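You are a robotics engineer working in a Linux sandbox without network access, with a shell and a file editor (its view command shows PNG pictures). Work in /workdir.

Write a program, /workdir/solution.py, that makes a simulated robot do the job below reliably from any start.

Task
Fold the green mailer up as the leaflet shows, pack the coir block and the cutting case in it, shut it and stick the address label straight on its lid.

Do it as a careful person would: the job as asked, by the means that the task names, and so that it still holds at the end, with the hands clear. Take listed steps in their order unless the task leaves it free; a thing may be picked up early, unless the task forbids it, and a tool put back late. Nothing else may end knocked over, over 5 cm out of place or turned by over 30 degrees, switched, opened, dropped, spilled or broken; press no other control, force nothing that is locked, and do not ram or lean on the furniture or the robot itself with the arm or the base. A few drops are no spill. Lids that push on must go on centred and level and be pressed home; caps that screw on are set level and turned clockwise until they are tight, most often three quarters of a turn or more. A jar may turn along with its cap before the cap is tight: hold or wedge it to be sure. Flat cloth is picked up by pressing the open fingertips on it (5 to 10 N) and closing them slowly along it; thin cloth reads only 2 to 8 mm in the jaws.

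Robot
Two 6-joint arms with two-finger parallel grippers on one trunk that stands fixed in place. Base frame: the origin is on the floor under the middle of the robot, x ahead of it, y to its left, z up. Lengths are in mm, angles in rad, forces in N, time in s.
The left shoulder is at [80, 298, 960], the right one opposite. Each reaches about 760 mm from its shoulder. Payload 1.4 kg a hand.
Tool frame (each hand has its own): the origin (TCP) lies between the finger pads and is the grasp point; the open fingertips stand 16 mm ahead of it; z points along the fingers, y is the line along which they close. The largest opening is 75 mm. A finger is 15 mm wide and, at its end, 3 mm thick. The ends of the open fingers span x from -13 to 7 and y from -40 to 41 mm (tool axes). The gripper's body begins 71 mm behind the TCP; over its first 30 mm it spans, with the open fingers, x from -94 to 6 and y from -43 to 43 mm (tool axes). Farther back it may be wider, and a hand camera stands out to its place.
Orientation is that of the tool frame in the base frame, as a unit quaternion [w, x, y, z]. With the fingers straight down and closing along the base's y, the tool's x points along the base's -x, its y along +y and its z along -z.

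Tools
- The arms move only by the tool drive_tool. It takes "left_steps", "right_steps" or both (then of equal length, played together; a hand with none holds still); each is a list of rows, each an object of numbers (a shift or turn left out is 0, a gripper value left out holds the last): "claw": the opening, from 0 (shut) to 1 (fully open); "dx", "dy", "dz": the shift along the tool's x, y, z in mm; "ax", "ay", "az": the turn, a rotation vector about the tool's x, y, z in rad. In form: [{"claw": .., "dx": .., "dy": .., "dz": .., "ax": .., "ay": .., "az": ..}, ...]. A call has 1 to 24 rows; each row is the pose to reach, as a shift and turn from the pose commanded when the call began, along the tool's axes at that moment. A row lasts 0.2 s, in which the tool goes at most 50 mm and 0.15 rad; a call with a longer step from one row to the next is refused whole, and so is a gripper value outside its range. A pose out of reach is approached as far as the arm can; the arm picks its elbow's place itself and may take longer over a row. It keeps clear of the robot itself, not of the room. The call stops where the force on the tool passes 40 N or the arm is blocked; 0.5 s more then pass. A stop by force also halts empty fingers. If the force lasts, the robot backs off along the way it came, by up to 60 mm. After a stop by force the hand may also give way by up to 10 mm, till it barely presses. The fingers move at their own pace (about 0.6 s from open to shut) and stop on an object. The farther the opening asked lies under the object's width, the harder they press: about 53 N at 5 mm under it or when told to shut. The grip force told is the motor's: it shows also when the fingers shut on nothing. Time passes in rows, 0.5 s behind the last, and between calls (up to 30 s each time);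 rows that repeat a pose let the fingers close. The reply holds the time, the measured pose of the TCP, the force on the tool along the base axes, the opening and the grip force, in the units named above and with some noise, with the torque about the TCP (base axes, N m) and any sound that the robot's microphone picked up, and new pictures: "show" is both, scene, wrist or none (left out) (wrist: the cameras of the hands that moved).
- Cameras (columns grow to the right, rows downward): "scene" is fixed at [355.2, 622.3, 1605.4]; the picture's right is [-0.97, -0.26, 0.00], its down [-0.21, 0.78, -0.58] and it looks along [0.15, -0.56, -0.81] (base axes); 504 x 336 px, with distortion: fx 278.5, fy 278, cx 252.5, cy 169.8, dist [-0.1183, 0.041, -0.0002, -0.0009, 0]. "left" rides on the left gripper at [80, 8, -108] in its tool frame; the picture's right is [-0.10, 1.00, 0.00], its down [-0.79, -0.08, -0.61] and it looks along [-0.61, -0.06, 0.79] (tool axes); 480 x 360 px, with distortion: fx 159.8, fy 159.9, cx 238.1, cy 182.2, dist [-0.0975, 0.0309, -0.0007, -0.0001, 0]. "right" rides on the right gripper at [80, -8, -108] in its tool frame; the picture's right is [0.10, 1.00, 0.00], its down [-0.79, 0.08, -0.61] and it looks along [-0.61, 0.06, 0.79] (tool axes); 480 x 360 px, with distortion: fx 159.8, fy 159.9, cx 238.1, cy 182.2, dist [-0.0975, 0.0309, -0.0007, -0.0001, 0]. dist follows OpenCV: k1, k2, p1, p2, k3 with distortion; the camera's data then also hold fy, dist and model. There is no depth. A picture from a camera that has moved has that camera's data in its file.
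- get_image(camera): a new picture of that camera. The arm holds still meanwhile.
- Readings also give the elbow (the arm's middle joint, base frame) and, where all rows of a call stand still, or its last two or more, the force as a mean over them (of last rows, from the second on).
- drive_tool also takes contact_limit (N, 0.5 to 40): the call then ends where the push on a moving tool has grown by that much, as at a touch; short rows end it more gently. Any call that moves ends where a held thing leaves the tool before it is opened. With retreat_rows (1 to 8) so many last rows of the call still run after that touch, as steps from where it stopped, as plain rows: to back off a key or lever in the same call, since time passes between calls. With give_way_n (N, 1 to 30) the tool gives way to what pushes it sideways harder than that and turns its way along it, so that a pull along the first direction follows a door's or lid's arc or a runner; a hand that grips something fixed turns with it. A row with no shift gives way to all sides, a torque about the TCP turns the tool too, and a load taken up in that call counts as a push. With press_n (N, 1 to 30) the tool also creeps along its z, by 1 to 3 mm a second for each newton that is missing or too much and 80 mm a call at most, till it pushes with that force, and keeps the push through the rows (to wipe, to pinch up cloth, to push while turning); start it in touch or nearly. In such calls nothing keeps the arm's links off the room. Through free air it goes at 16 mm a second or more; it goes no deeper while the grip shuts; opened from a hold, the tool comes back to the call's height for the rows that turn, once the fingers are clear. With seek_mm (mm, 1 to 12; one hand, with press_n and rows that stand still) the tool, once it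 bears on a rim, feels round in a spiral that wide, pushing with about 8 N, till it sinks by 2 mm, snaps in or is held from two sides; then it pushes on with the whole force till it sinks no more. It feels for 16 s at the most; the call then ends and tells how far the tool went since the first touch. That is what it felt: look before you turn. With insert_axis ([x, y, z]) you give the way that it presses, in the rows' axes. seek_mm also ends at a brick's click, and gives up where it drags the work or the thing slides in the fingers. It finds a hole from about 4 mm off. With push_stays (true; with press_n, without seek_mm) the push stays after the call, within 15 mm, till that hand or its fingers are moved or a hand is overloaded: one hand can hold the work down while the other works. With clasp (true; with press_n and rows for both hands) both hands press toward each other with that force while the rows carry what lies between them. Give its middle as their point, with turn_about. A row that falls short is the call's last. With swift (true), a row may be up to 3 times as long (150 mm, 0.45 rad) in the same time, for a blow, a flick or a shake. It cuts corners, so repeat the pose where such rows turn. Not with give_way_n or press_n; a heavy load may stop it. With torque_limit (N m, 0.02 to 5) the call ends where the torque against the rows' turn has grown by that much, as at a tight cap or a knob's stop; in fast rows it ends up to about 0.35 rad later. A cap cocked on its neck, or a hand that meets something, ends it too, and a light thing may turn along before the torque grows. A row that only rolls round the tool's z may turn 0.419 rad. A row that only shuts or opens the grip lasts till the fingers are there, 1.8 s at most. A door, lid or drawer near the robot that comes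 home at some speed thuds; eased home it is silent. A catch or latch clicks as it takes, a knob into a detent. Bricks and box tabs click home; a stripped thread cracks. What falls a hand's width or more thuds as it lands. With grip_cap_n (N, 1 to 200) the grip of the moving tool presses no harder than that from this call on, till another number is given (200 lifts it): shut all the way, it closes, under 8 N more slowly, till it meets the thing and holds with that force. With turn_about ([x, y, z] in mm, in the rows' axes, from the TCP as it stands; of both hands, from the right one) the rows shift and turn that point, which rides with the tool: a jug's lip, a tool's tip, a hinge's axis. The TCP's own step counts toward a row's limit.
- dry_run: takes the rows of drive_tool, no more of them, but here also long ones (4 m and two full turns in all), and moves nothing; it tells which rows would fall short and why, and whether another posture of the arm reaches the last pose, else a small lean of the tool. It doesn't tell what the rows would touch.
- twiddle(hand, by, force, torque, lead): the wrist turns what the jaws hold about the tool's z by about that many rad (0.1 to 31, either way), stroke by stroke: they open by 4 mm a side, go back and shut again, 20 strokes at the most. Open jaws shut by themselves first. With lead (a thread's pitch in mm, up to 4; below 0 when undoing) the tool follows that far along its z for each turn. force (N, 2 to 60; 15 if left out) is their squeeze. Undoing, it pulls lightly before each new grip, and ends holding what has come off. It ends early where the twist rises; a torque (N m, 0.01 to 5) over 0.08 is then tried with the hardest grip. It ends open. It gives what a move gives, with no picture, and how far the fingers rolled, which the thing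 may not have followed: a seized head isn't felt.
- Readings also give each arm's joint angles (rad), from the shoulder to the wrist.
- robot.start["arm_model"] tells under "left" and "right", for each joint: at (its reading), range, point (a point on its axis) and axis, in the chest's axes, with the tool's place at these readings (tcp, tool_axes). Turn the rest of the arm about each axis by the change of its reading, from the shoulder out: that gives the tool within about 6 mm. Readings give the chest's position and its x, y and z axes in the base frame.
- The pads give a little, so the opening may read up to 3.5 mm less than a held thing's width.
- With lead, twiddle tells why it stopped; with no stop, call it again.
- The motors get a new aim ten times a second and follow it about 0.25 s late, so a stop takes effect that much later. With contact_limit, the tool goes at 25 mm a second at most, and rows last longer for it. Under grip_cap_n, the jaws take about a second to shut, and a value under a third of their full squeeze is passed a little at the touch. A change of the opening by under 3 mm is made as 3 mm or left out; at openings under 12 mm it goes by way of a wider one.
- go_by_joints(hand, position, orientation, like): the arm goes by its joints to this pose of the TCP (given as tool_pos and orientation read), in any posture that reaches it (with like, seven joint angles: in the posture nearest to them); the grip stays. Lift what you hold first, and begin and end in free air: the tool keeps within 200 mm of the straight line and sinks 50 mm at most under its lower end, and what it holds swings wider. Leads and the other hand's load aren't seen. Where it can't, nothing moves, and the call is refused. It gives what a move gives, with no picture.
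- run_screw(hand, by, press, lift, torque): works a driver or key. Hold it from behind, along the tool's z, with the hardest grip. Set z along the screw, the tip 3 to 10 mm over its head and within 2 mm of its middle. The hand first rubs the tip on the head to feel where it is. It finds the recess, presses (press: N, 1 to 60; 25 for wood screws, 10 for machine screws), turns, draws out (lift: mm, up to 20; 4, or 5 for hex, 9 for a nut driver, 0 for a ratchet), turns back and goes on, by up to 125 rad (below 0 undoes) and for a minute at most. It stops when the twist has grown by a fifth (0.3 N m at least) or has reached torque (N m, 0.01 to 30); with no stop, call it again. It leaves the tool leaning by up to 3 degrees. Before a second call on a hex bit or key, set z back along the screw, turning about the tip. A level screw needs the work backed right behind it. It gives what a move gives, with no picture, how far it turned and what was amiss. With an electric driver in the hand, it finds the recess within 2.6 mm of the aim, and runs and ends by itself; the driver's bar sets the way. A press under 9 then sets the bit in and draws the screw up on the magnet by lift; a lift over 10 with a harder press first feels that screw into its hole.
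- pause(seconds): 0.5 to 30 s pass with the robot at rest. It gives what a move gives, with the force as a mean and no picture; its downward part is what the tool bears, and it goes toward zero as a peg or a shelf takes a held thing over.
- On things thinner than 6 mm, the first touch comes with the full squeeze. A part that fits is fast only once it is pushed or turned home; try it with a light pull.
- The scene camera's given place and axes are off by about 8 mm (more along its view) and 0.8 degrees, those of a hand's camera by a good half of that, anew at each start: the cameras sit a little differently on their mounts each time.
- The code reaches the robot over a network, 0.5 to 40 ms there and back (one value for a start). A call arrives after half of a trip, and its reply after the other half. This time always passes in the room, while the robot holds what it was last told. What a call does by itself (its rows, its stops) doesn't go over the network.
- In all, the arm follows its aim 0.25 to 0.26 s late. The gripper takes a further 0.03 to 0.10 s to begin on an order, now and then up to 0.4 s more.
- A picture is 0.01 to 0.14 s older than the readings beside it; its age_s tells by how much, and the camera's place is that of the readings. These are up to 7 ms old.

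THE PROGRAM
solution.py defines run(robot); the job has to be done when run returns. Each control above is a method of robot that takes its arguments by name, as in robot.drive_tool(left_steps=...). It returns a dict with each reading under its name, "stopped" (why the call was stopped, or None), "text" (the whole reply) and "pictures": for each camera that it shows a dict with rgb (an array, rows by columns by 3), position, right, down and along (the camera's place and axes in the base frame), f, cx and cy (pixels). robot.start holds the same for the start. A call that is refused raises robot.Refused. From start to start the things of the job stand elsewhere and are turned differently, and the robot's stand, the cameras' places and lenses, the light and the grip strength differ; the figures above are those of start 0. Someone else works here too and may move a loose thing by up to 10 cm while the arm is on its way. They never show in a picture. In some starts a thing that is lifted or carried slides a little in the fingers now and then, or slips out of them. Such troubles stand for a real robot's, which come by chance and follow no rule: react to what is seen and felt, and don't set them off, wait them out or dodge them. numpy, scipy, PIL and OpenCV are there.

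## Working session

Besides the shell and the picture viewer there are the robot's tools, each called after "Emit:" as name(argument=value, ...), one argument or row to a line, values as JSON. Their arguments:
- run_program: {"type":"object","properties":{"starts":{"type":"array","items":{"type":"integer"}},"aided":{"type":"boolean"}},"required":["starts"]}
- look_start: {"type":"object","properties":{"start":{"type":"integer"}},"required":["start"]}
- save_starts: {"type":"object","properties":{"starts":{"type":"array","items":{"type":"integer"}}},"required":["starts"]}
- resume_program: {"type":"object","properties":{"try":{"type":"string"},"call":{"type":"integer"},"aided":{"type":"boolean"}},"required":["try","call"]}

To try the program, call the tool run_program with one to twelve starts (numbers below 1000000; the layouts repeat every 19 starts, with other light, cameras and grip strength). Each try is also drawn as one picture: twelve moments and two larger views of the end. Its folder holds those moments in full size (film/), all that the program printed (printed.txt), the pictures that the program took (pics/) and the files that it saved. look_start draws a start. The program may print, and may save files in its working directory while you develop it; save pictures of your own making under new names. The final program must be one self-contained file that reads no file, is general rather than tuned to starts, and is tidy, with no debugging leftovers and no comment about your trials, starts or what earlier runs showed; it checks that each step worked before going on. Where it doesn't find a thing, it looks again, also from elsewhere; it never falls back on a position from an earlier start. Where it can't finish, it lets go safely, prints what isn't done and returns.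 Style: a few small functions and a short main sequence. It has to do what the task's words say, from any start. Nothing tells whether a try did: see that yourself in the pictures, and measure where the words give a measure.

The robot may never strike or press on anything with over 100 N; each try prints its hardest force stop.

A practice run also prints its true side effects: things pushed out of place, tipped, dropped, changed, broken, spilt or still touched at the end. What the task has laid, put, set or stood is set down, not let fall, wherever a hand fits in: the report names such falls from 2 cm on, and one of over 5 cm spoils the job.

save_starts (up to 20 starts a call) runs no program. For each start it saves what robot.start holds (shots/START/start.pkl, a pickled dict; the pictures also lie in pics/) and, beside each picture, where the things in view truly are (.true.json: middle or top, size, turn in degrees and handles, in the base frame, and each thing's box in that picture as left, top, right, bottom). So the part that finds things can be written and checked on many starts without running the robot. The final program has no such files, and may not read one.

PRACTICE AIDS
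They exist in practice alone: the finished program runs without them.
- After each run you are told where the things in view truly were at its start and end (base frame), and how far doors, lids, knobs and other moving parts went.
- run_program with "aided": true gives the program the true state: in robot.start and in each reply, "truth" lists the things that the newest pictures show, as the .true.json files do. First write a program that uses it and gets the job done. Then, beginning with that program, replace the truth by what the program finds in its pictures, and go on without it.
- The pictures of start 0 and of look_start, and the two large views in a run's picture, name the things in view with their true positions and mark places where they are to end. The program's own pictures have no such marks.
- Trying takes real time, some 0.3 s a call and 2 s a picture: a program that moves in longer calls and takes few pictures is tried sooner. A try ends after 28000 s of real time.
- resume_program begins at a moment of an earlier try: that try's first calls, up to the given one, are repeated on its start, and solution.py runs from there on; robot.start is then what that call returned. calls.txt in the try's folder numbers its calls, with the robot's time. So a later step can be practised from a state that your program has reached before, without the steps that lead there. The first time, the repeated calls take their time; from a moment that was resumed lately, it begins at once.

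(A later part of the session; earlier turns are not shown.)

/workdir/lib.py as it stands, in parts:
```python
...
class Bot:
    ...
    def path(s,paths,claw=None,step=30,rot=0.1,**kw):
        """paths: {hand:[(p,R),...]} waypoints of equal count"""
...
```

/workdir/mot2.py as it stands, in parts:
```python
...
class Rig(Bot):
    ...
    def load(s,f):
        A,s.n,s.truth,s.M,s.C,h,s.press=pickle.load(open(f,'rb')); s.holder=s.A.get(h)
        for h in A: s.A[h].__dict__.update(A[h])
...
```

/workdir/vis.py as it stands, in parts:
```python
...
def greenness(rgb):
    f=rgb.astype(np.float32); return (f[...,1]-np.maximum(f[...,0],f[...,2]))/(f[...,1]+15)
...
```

View /workdir/tmp/c.png

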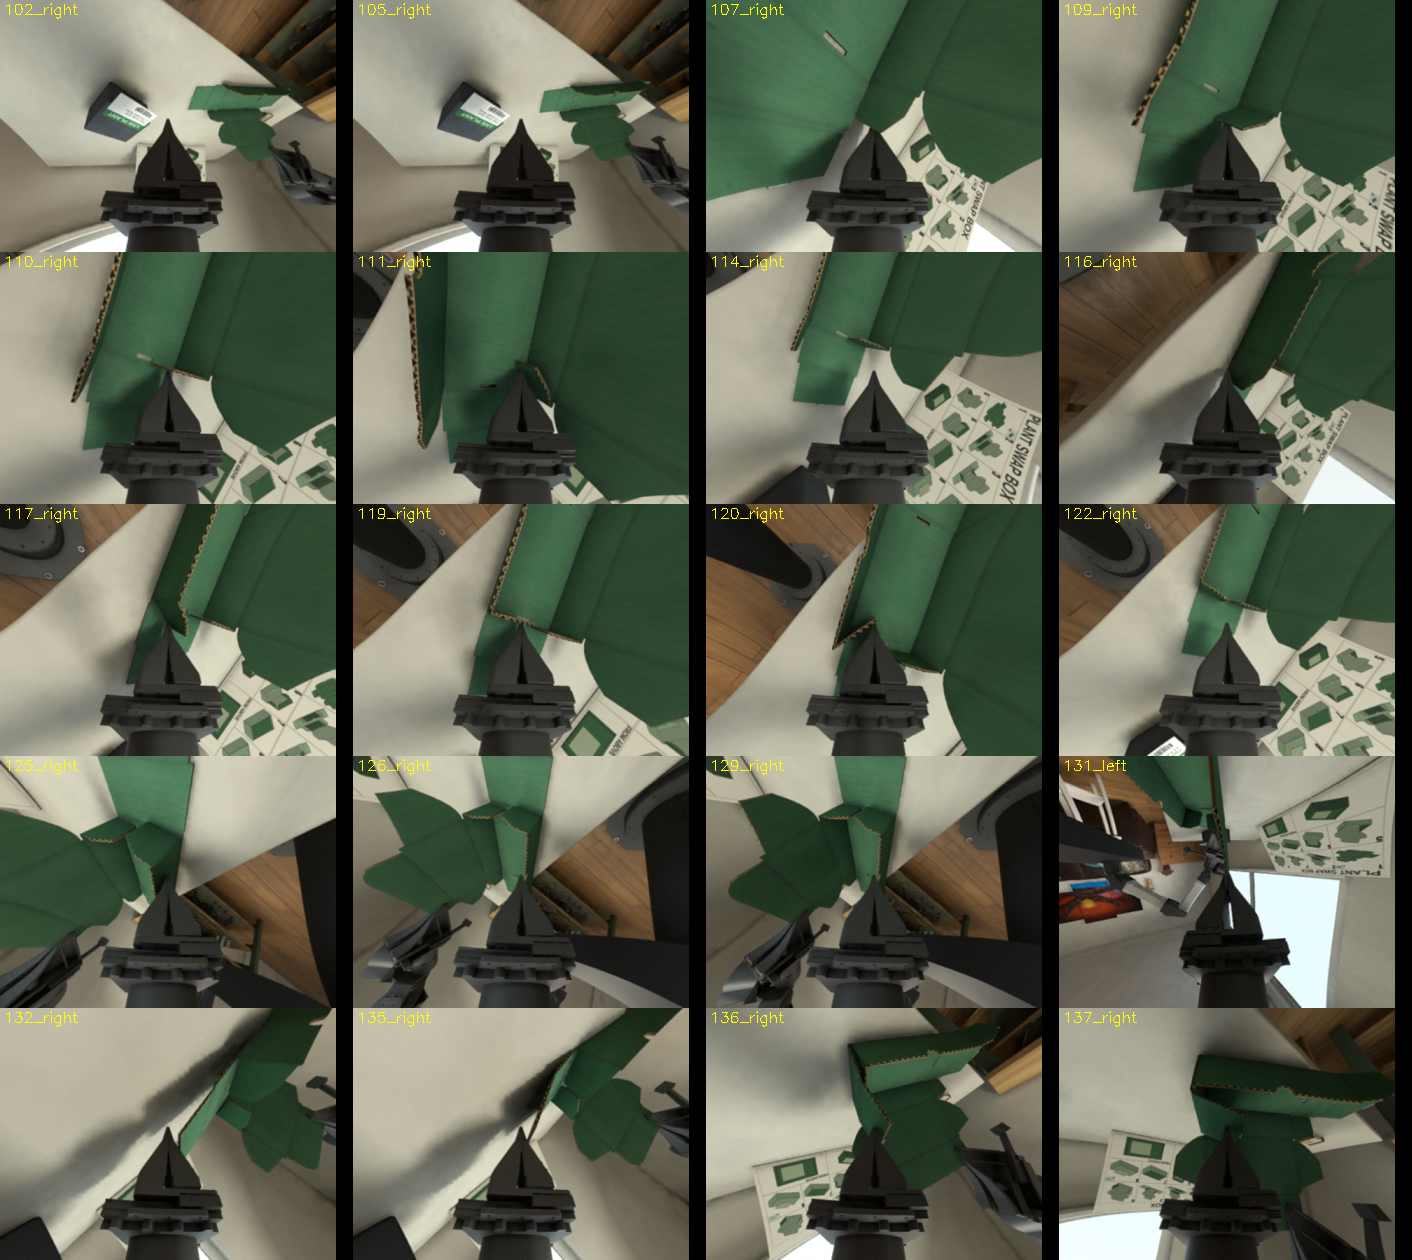

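```bash
cd /workdir; cat tmp/ba.py | head -50; grep -h -E "shut|grab" runs/033_start0/log.txt runs/051_start0/log.txt runs/062_start0/log.txt runs/068_start0/log.txt | cut -c1-160 | head -12; python3 -c "
import pickle,json
st=pickle.load(open('shots/3/start.pkl','rb')); print([k for k in st]); print(st['pictures']['left'].keys())
for n in range(0,19,3):
    st=pickle.load(open(f'shots/{n}/start.pkl','rb')); print(st['left_tool_pos'],st['right_tool_pos'],st['chest position'],st['left_joint angles'],st['right_joint angles'])
"; python3 - <<'E'
import json
for t in json.load(open('/workdir/shots/3/pics/000_scene.true.json'))['things'] if isinstance(json.load(open('/workdir/shots/3/pics/000_scene.true.json')),dict) else json.load(open('/workdir/shots/3/pics/000_scene.true.json')): print(str(t)[:260])
E
```

```text
import sys; sys.path.insert(0,'/workdir')
from vis import *
import glob
H=np.array([(-100,0),(-103,7.5),(-110,11),(-110,92.4),(-106.5,116),(-92,140),(-58,140),(-54,100),
 (-53,100),(-53,155),(-49,156),(-46,219),(46,219),(49,156),(53,155),(53,100),(54,100),(58,140),(92,140),(106.5,116),(110,92),
 (113,90),(119,106),(132,121),(156,134),(184,134),(201,88),(210,87),(210.5,81),(243,81),(253,78),(260,71),(262.6,61),(262.6,0)],float)
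skip={7,15,20,26,27,6,8,14,16}
def pts(H):
    P=[];N=[]
    for i in range(len(H)-1):
        if i in skip and i not in(8,14): continue
        a,b=H[i],H[i+1]; L=np.linalg.norm(H0[i+1]-H0[i]); n=max(2,int(L/4)); t=(np.arange(n)+.5)/n
        if i==8: t=0.8+0.15*t
        if i==14: t=0.05+0.15*t
        if i==11: t=t[abs(t-.5)>0.15]
        d=(b-a)/np.linalg.norm(b-a); P.append(a+t[:,None]*(b-a)); N.append(np.tile([-d[1],d[0]],(len(t),1)))
    P=np.vstack(P);N=np.vstack(N); P=np.vstack([P,P*[1,-1]]);N=np.vstack([N,N*[1,-1]])
    return np.c_[P,np.full(len(P),3.)],np.c_[N,np.zeros(len(N))]
H0=H.copy()
fs=sorted(glob.glob('runs/005_start0/pics/*_left.png'))[1:6]+[f'runs/003_start0/pics/00{i}_left.png' for i in (2,4,5,6,7,8)]+['runs/004_start0/pics/'+x+'.png' for x in('002_left','026_right','027_right','023_left')]
cs=[load(f[:-4]) for f in fs]; M=Rz(7.6); C=V(463,121,735)
poses=[(M.T@(campose(c)[0]-C),M.T@campose(c)[1]) for c in cs]
def upd(po,x): return po[0]+x[:3],rv(x[3:]/200)@po[1]
def meas(c,po,P,N,reach):
    px=proj(c,P,po); t=proj(c,P+np.cross([0,0,1],N)*0.5,po)-px; n=np.c_[t[:,1],-t[:,0]]; n/=np.linalg.norm(n,axis=1)[:,None]+1e-9
    n*=np.sign(((proj(c,P+N*0.5,po)-px)*n).sum(1))[:,None]
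    off,ok=find_edges(c,px,n,reach); ok&=((P-po[0])@po[1])[:,2]>30
    return px+n*off[:,None],n,ok
P,N=pts(H)
for reach in (20,20,12,12,8,5,3):
    for i,c in enumerate(cs):
        q,n,ok=meas(c,poses[i],P,N,reach)
        r=least_squares(lambda x:np.r_[((proj(c,P[ok],upd(poses[i],x))-q[ok])*n[ok]).sum(1),x*0.05],np.zeros(6),loss='soft_l1',f_scale=reach/8)
        poses[i]=upd(poses[i],r.x)
for it in range(4):
    P,N=pts(H); ms=[meas(c,po,P,N,4 if it<2 else 2) for c,po in zip(cs,poses)]
    def f(x):
        h=H+x[:H.size].reshape(H.shape); p,_=pts(h); o=[]
        for i,(c,(q,n,ok)) in enumerate(zip(cs,ms)):
            o.append(((proj(c,p[ok],upd(poses[i],x[H.size+6*i:][:6]))-q[ok])*n[ok]).sum(1))
        o.append((h-H0).ravel()*0.1); o.append(5*np.array([h[2,0]+110,h[3,0]+110,h[8,0]-h[9,0],h[14,0]-h[15,0],h[11,1]-219,h[12,1]-219,h[-1,0]-262.6,h[0,1],h[-1,1],h[11,0]+h[12,0],h[5,0]+h[18,0]]))
        return np.concatenate(o)
    r=least_squares(f,np.zeros(H.size+6*len(cs)),loss='soft_l1',f_scale=0.4,max_nfev=15)
    H=H+r.x[:H.size].reshape(H.shape); poses=[upd(po,r.x[H.size+6*i:][:6]) for i,po in enumerate(poses)]
    print(np.median(abs(r.fun)))
print(H.round(1).tolist())
acc=0;wt=0
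for c,po,fn in zip(cs,poses,fs):
    p0,R0=campose(c); pass
    im=rectify(c,V(0,0,3),np.eye(3),(-125,275),(-5,235),4,po).astype(float); im2=rectify(c,V(0,0,3),np.diag([1,-1,1]),(-125,275),(-5,235),4,po).astype(float)
45 shut l [-63  30  62] d [-1 -3  0] f [-0.   0.2  0.1] w 2
59 shut l [222  50  60] d [-2  0  0] f [-0.6  4.6 -1.9] w 2
115 grab r [ -5 -92  30] d [-1  0 -4] f [-0.5 -0.1 -1.7] w 8.6
156 grab l [-5 92 30] d [-2  1 -3] f [-0.9 -0.1  1.7] w 8.6
205 shut r [-20 -41   0] d [1 0 2] r [ 0 -1  0] f [-0.1 -0.2 -1.7] w 0.0
['stopped', 'text', 'time_s', 'left_tool_pos', 'left_orientation', 'left_contact_force', 'left_wrist_torque', 'left_width', 'left_grasp_force', 'left_joint angles', 'left_elbow', 'right_tool_pos', 'right_orientation', 'right_contact_force', 'right_wrist_torque', 'right_width', 'right_grasp_force', 'right_joint angles', 'right_elbow', 'chest position', 'chest axes', 'pictures', 'arm_model']
dict_keys(['position', 'right', 'down', 'along', 'f', 'cx', 'cy', 'fy', 'dist', 'model', 'age_s', 'rgb'])
[292.7, 268.4, 1018.4] [273.1, -13.0, 950.3] [-0.2, 0.1, 960.0] [0.122, 0.028, 0.0, 1.644, 1.464, 1.585, 0.12] [0.841, 0.438, 0.0, 1.405, 1.292, 1.571, 0.836]
[326.0, 226.4, 990.2] [314.7, -110.0, 950.9] [0.1, -0.3, 960.1] [0.237, 0.169, 0.0, 1.599, 1.365, 1.578, 0.237] [0.564, 0.312, 0.0, 1.578, 1.244, 1.564, 0.562]
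[262.6, 584.6, 950.9] [269.3, -44.0, 951.2] [-0.0, 0.0, 960.2] [-0.852, 0.396, 0.0, 1.463, 1.271, 1.585, -0.848] [0.785, 0.328, 0.0, 1.555, 1.244, 1.56, 0.784]
[279.9, 182.4, 1024.7] [270.7, -44.0, 985.5] [-0.0, 0.1, 960.0] [0.424, 0.077, 0.0, 1.567, 1.497, 1.578, 0.417] [0.791, 0.339, 0.0, 1.403, 1.393, 1.576, 0.787]
[238.1, 489.4, 987.6] [259.3, -90.3, 1002.0] [-0.1, -0.0, 960.2] [-0.702, 0.086, 0.0, 1.709, 1.358, 1.581, -0.696] [0.716, 0.185, 0.0, 1.534, 1.415, 1.578, 0.714]
[342.4, 268.2, 951.1] [385.6, -431.7, 945.4] [-0.0, -0.1, 959.9] [0.099, 0.23, 0.0, 1.684, 1.241, 1.578, 0.098] [-0.337, 0.475, 0.0, 1.374, 1.295, 1.583, -0.332]
[321.5, 354.9, 1005.3] [271.6, -37.0, 950.1] [-0.0, -0.1, 960.1] [-0.175, 0.147, 0.0, 1.567, 1.426, 1.573, -0.192] [0.805, 0.367, 0.0, 1.506, 1.267, 1.58, 0.801]
{'name': 'green mailer', 'centre': [493.0, 11.0, 736.0], 'size': [191.0, 103.0, 3.0], 'yaw': -86.0, 'tilt': 0, 'foot_top_z': [735.0, 738.0], 'box': [225, 176, 264, 213]}
{'name': 'coir block', 'centre': [382.0, 246.0, 743.0], 'size': [90.0, 50.0, 17.0], 'yaw': 113.0, 'tilt': 0, 'foot_top_z': [735.0, 752.0], 'box': [246, 234, 266, 261]}
{'name': 'green mailer inside', 'top': [497.0, 12.0, 738.0], 'size': [147.0, 76.0], 'yaw': -86.0}
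{'name': 'cutting case', 'centre': [548.0, 414.0, 743.0], 'size': [120.0, 48.0, 17.0], 'yaw': -24.0, 'tilt': 0, 'foot_top_z': [735.0, 752.0], 'box': [160, 256, 201, 294]}
{'name': 'address label', 'centre': [489.0, -334.0, 810.0], 'size': [100.0, 70.0, 0.0], 'yaw': -73.0, 'tilt': 0, 'foot_top_z': [810.0, 811.0], 'box': [277, 118, 287, 132]}
{'name': 'green mailer right front ear', 'centre': [422.0, -109.0, 736.0], 'handles': [[427.0, -126.0, 736.0]], 'moves': 'turns', 'axis': [-1.0, -0.07, 0.0], 'pivot': [418.0, -87.0, 736.0], 'now': -0.0, 'shut_open': [90.0, 0.0]}
{'name': 'green mailer front wall', 'centre': [412.0, 5.0, 736.0], 'moves': 'turns', 'axis': [-0.07, 1.0, 0.0], 'pivot': [441.0, 7.0, 736.0], 'now': 0.0, 'shut_open': [90.0, 0.0], 'box': [255, 180, 284, 217]}
{'name': 'green mailer right outer wall', 'centre': [502.0, -114.0, 736.0], 'moves': 'turns', 'axis': [-1.0, -0.07, 0.0], 'pivot': [500.0, -84.0, 736.0], 'now': -0.0, 'shut_open': [90.0, 0.0], 'box': [244, 164, 259, 171]}
{'name': 'green mailer left front ear', 'centre': [405.0, 120.0, 736.0], 'handles': [[407.0, 137.0, 736.0]], 'moves': 'turns', 'axis': [1.0, 0.07, 0.0], 'pivot': [404.0, 97.0, 736.0], 'now': -0.0, 'shut_open': [90.0, 0.0], 'box': [252, 212, 272, 225]}
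{'name': 'green mailer right wall top', 'centre': [504.0, -147.0, 736.0], 'moves': 'turns', 'axis': [-1.0, -0.07, 0.0], 'pivot': [504.0, -143.0, 736.0], 'now': -0.0, 'shut_open': [90.0, 0.0]}
{'name': 'green mailer right inner wall', 'centre': [507.0, -179.0, 736.0], 'handles': [[508.0, -200.0, 736.0]], 'moves': 'turns', 'axis': [-1.0, -0.07, 0.0], 'pivot': [505.0, -150.0, 736.0], 'now': -0.0, 'shut_open': [90.0, 0.0]}
{'name': 'green mailer left inner wall', 'centre': [479.0, 201.0, 736.0], 'handles': [[477.0, 222.0, 736.0]], 'moves': 'turns', 'axis': [1.0, 0.07, 0.0], 'pivot': [481.0, 172.0, 736.0], 'now': -0.0, 'shut_open': [90.0, 0.0], 'box': [214, 221, 248, 240]}
{'name': 'green mailer left wall top', 'centre': [481.0, 169.0, 736.0], 'moves': 'turns', 'axis': [1.0, 0.07, 0.0], 'pivot': [481.0, 166.0, 736.0], 'now': -0.0, 'shut_open': [90.0, 0.0], 'box': [219, 219, 249, 227]}
{'name': 'green mailer left outer wall', 'centre': [483.0, 136.0, 736.0], 'moves': 'turns', 'axis': [1.0, 0.07, 0.0], 'pivot': [486.0, 107.0, 736.0], 'now': -0.0, 'shut_open': [90.0, 0.0], 'box': [218, 207, 255, 226]}
{'name': 'green mailer right back ear', 'centre': [580.0, -97.0, 736.0], 'handles': [[578.0, -115.0, 736.0]], 'moves': 'turns', 'axis': [-1.0, -0.07, 0.0], 'pivot': [581.0, -75.0, 736.0], 'now': 0.0, 'shut_open': [90.0, 0.0], 'box': [227, 164, 244, 172]}
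{'name': 'label feeder', 'centre': [535.0, -320.0, 772.0], 'size': [120.0, 118.0, 75.0], 'yaw': -73.0, 'tilt': 0, 'foot_top_z': [735.0, 810.0], 'box': [251, 118, 280, 149]}
```

```bash
cd /workdir; cat > tmp/col.py <<'E'
import sys; sys.path.insert(0,'/workdir')
from vis import *
tiles=[]
for n in range(19):
    st=pickle.load(open(f'shots/{n}/start.pkl','rb')); row=[]
    for k in ('left','right'):
        f=st['pictures'][k]['rgb'].reshape(-1,3).astype(float); v=f.max(1); s=(v-f.min(1))/(v+1)
        m=(s<0.25)&(v>np.percentile(v,60)); w=np.median(f[m]/f[m].mean(1)[:,None],0); g=f/w; gr=greenness(g); mm=(gr>0.15)&(g[:,1]>30)
        row.append(f'{w.round(2).tolist()} {np.median(f[m].mean(1)):.0f} card {np.median(g[mm],0).round().tolist() if mm.sum()>500 else None}')
    if n%2==0: print(n,*row)
    if n in(1,2,4,7,9,12,13,15): tiles.append(st['pictures']['left']['rgb'][:,:,::-1])
cv2.imwrite('tmp/c.png',cv2.resize(np.vstack([np.hstack(tiles[:4]),np.hstack(tiles[4:])]),None,fx=.8,fy=.8,interpolation=cv2.INTER_AREA))
E
python3 tmp/col.py
```

```text
0 [1.04, 1.03, 0.92] 150 card [78.0, 124.0, 101.0] [1.05, 1.03, 0.91] 182 card [86.0, 137.0, 111.0]
2 [1.05, 1.01, 0.93] 159 card [64.0, 102.0, 82.0] [1.07, 1.03, 0.9] 149 card [65.0, 104.0, 84.0]
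4 [1.05, 1.02, 0.92] 205 card [96.0, 149.0, 121.0] [1.07, 1.03, 0.9] 164 card [89.0, 140.0, 113.0]
6 [1.01, 1.01, 0.97] 247 card [115.0, 174.0, 140.0] [1.07, 1.01, 0.93] 178 card [97.0, 154.0, 126.0]
8 [1.04, 1.02, 0.93] 179 card [82.0, 129.0, 104.0] [1.07, 1.03, 0.9] 196 card [82.0, 129.0, 104.0]
10 [1.02, 1.02, 0.96] 218 card [99.0, 156.0, 127.0] [1.06, 1.02, 0.93] 195 card [96.0, 151.0, 124.0]
12 [1.09, 1.01, 0.9] 215 card [101.0, 152.0, 124.0] [1.07, 1.01, 0.92] 199 card [102.0, 156.0, 128.0]
14 [1.1, 1.01, 0.88] 187 card [80.0, 126.0, 101.0] [1.09, 1.01, 0.89] 189 card [78.0, 122.0, 98.0]
16 [1.07, 1.03, 0.9] 172 card [71.0, 114.0, 92.0] [1.06, 1.01, 0.92] 173 card [76.0, 121.0, 99.0]
18 [1.06, 1.02, 0.92] 169 card [74.0, 116.0, 95.0] [1.03, 1.03, 0.94] 173 card [80.0, 126.0, 103.0]
```

View /workdir/tmp/c.png

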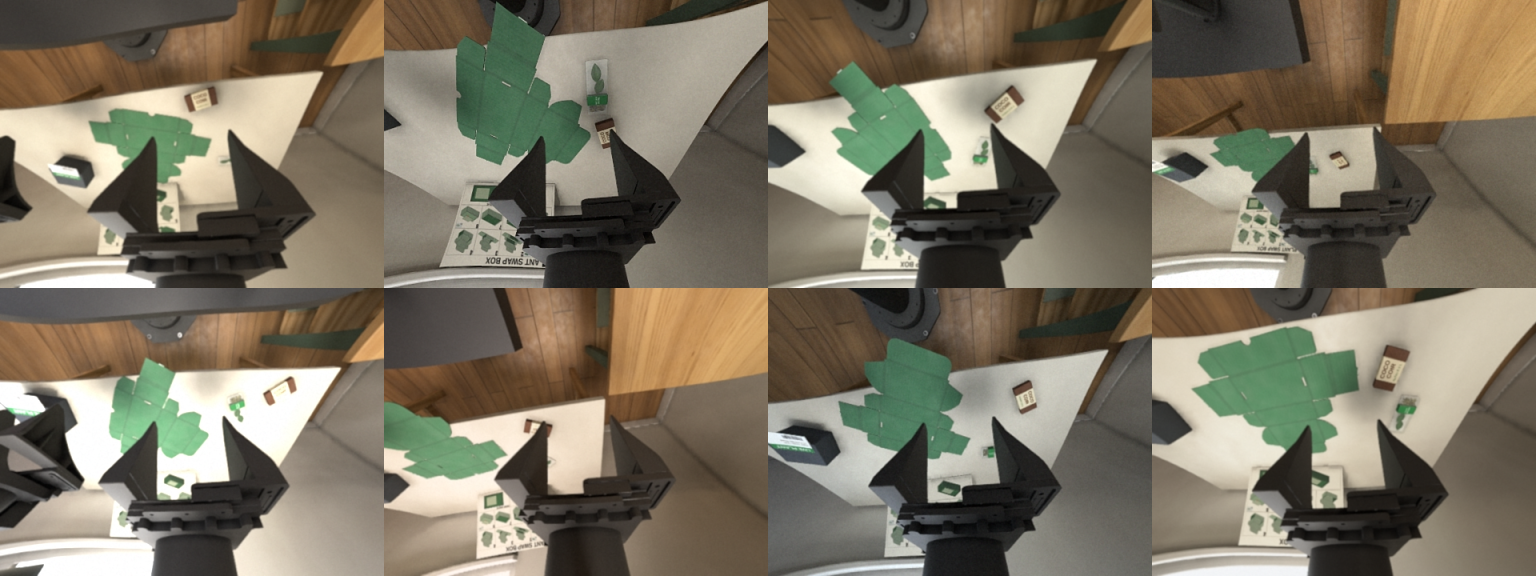

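```bash
cd /workdir; cat > tmp/col.py <<'E'
import sys; sys.path.insert(0,'/workdir')
from vis import *
tiles=[]
for n in (6,7,12):
    st=pickle.load(open(f'shots/{n}/start.pkl','rb')); print(n,st['pictures']['scene']['position'],st['pictures']['left']['position'])
    tiles.append(np.vstack([cv2.resize(st['pictures']['scene']['rgb'],(480,320)),st['pictures']['left']['rgb']])[:,:,::-1])
cv2.imwrite('tmp/c.png',np.hstack(tiles))
E
python3 tmp/col.py
```

```text
6 [ 253.1  618.4 1680.8] [ 181.9  589.6 1057.6]
7 [ 273.5 -694.1 1484.1] [ 144.3  515.2 1129.2]
12 [ 217.6 -584.  1557.7] [ 160.3  496.4 1096.2]
```

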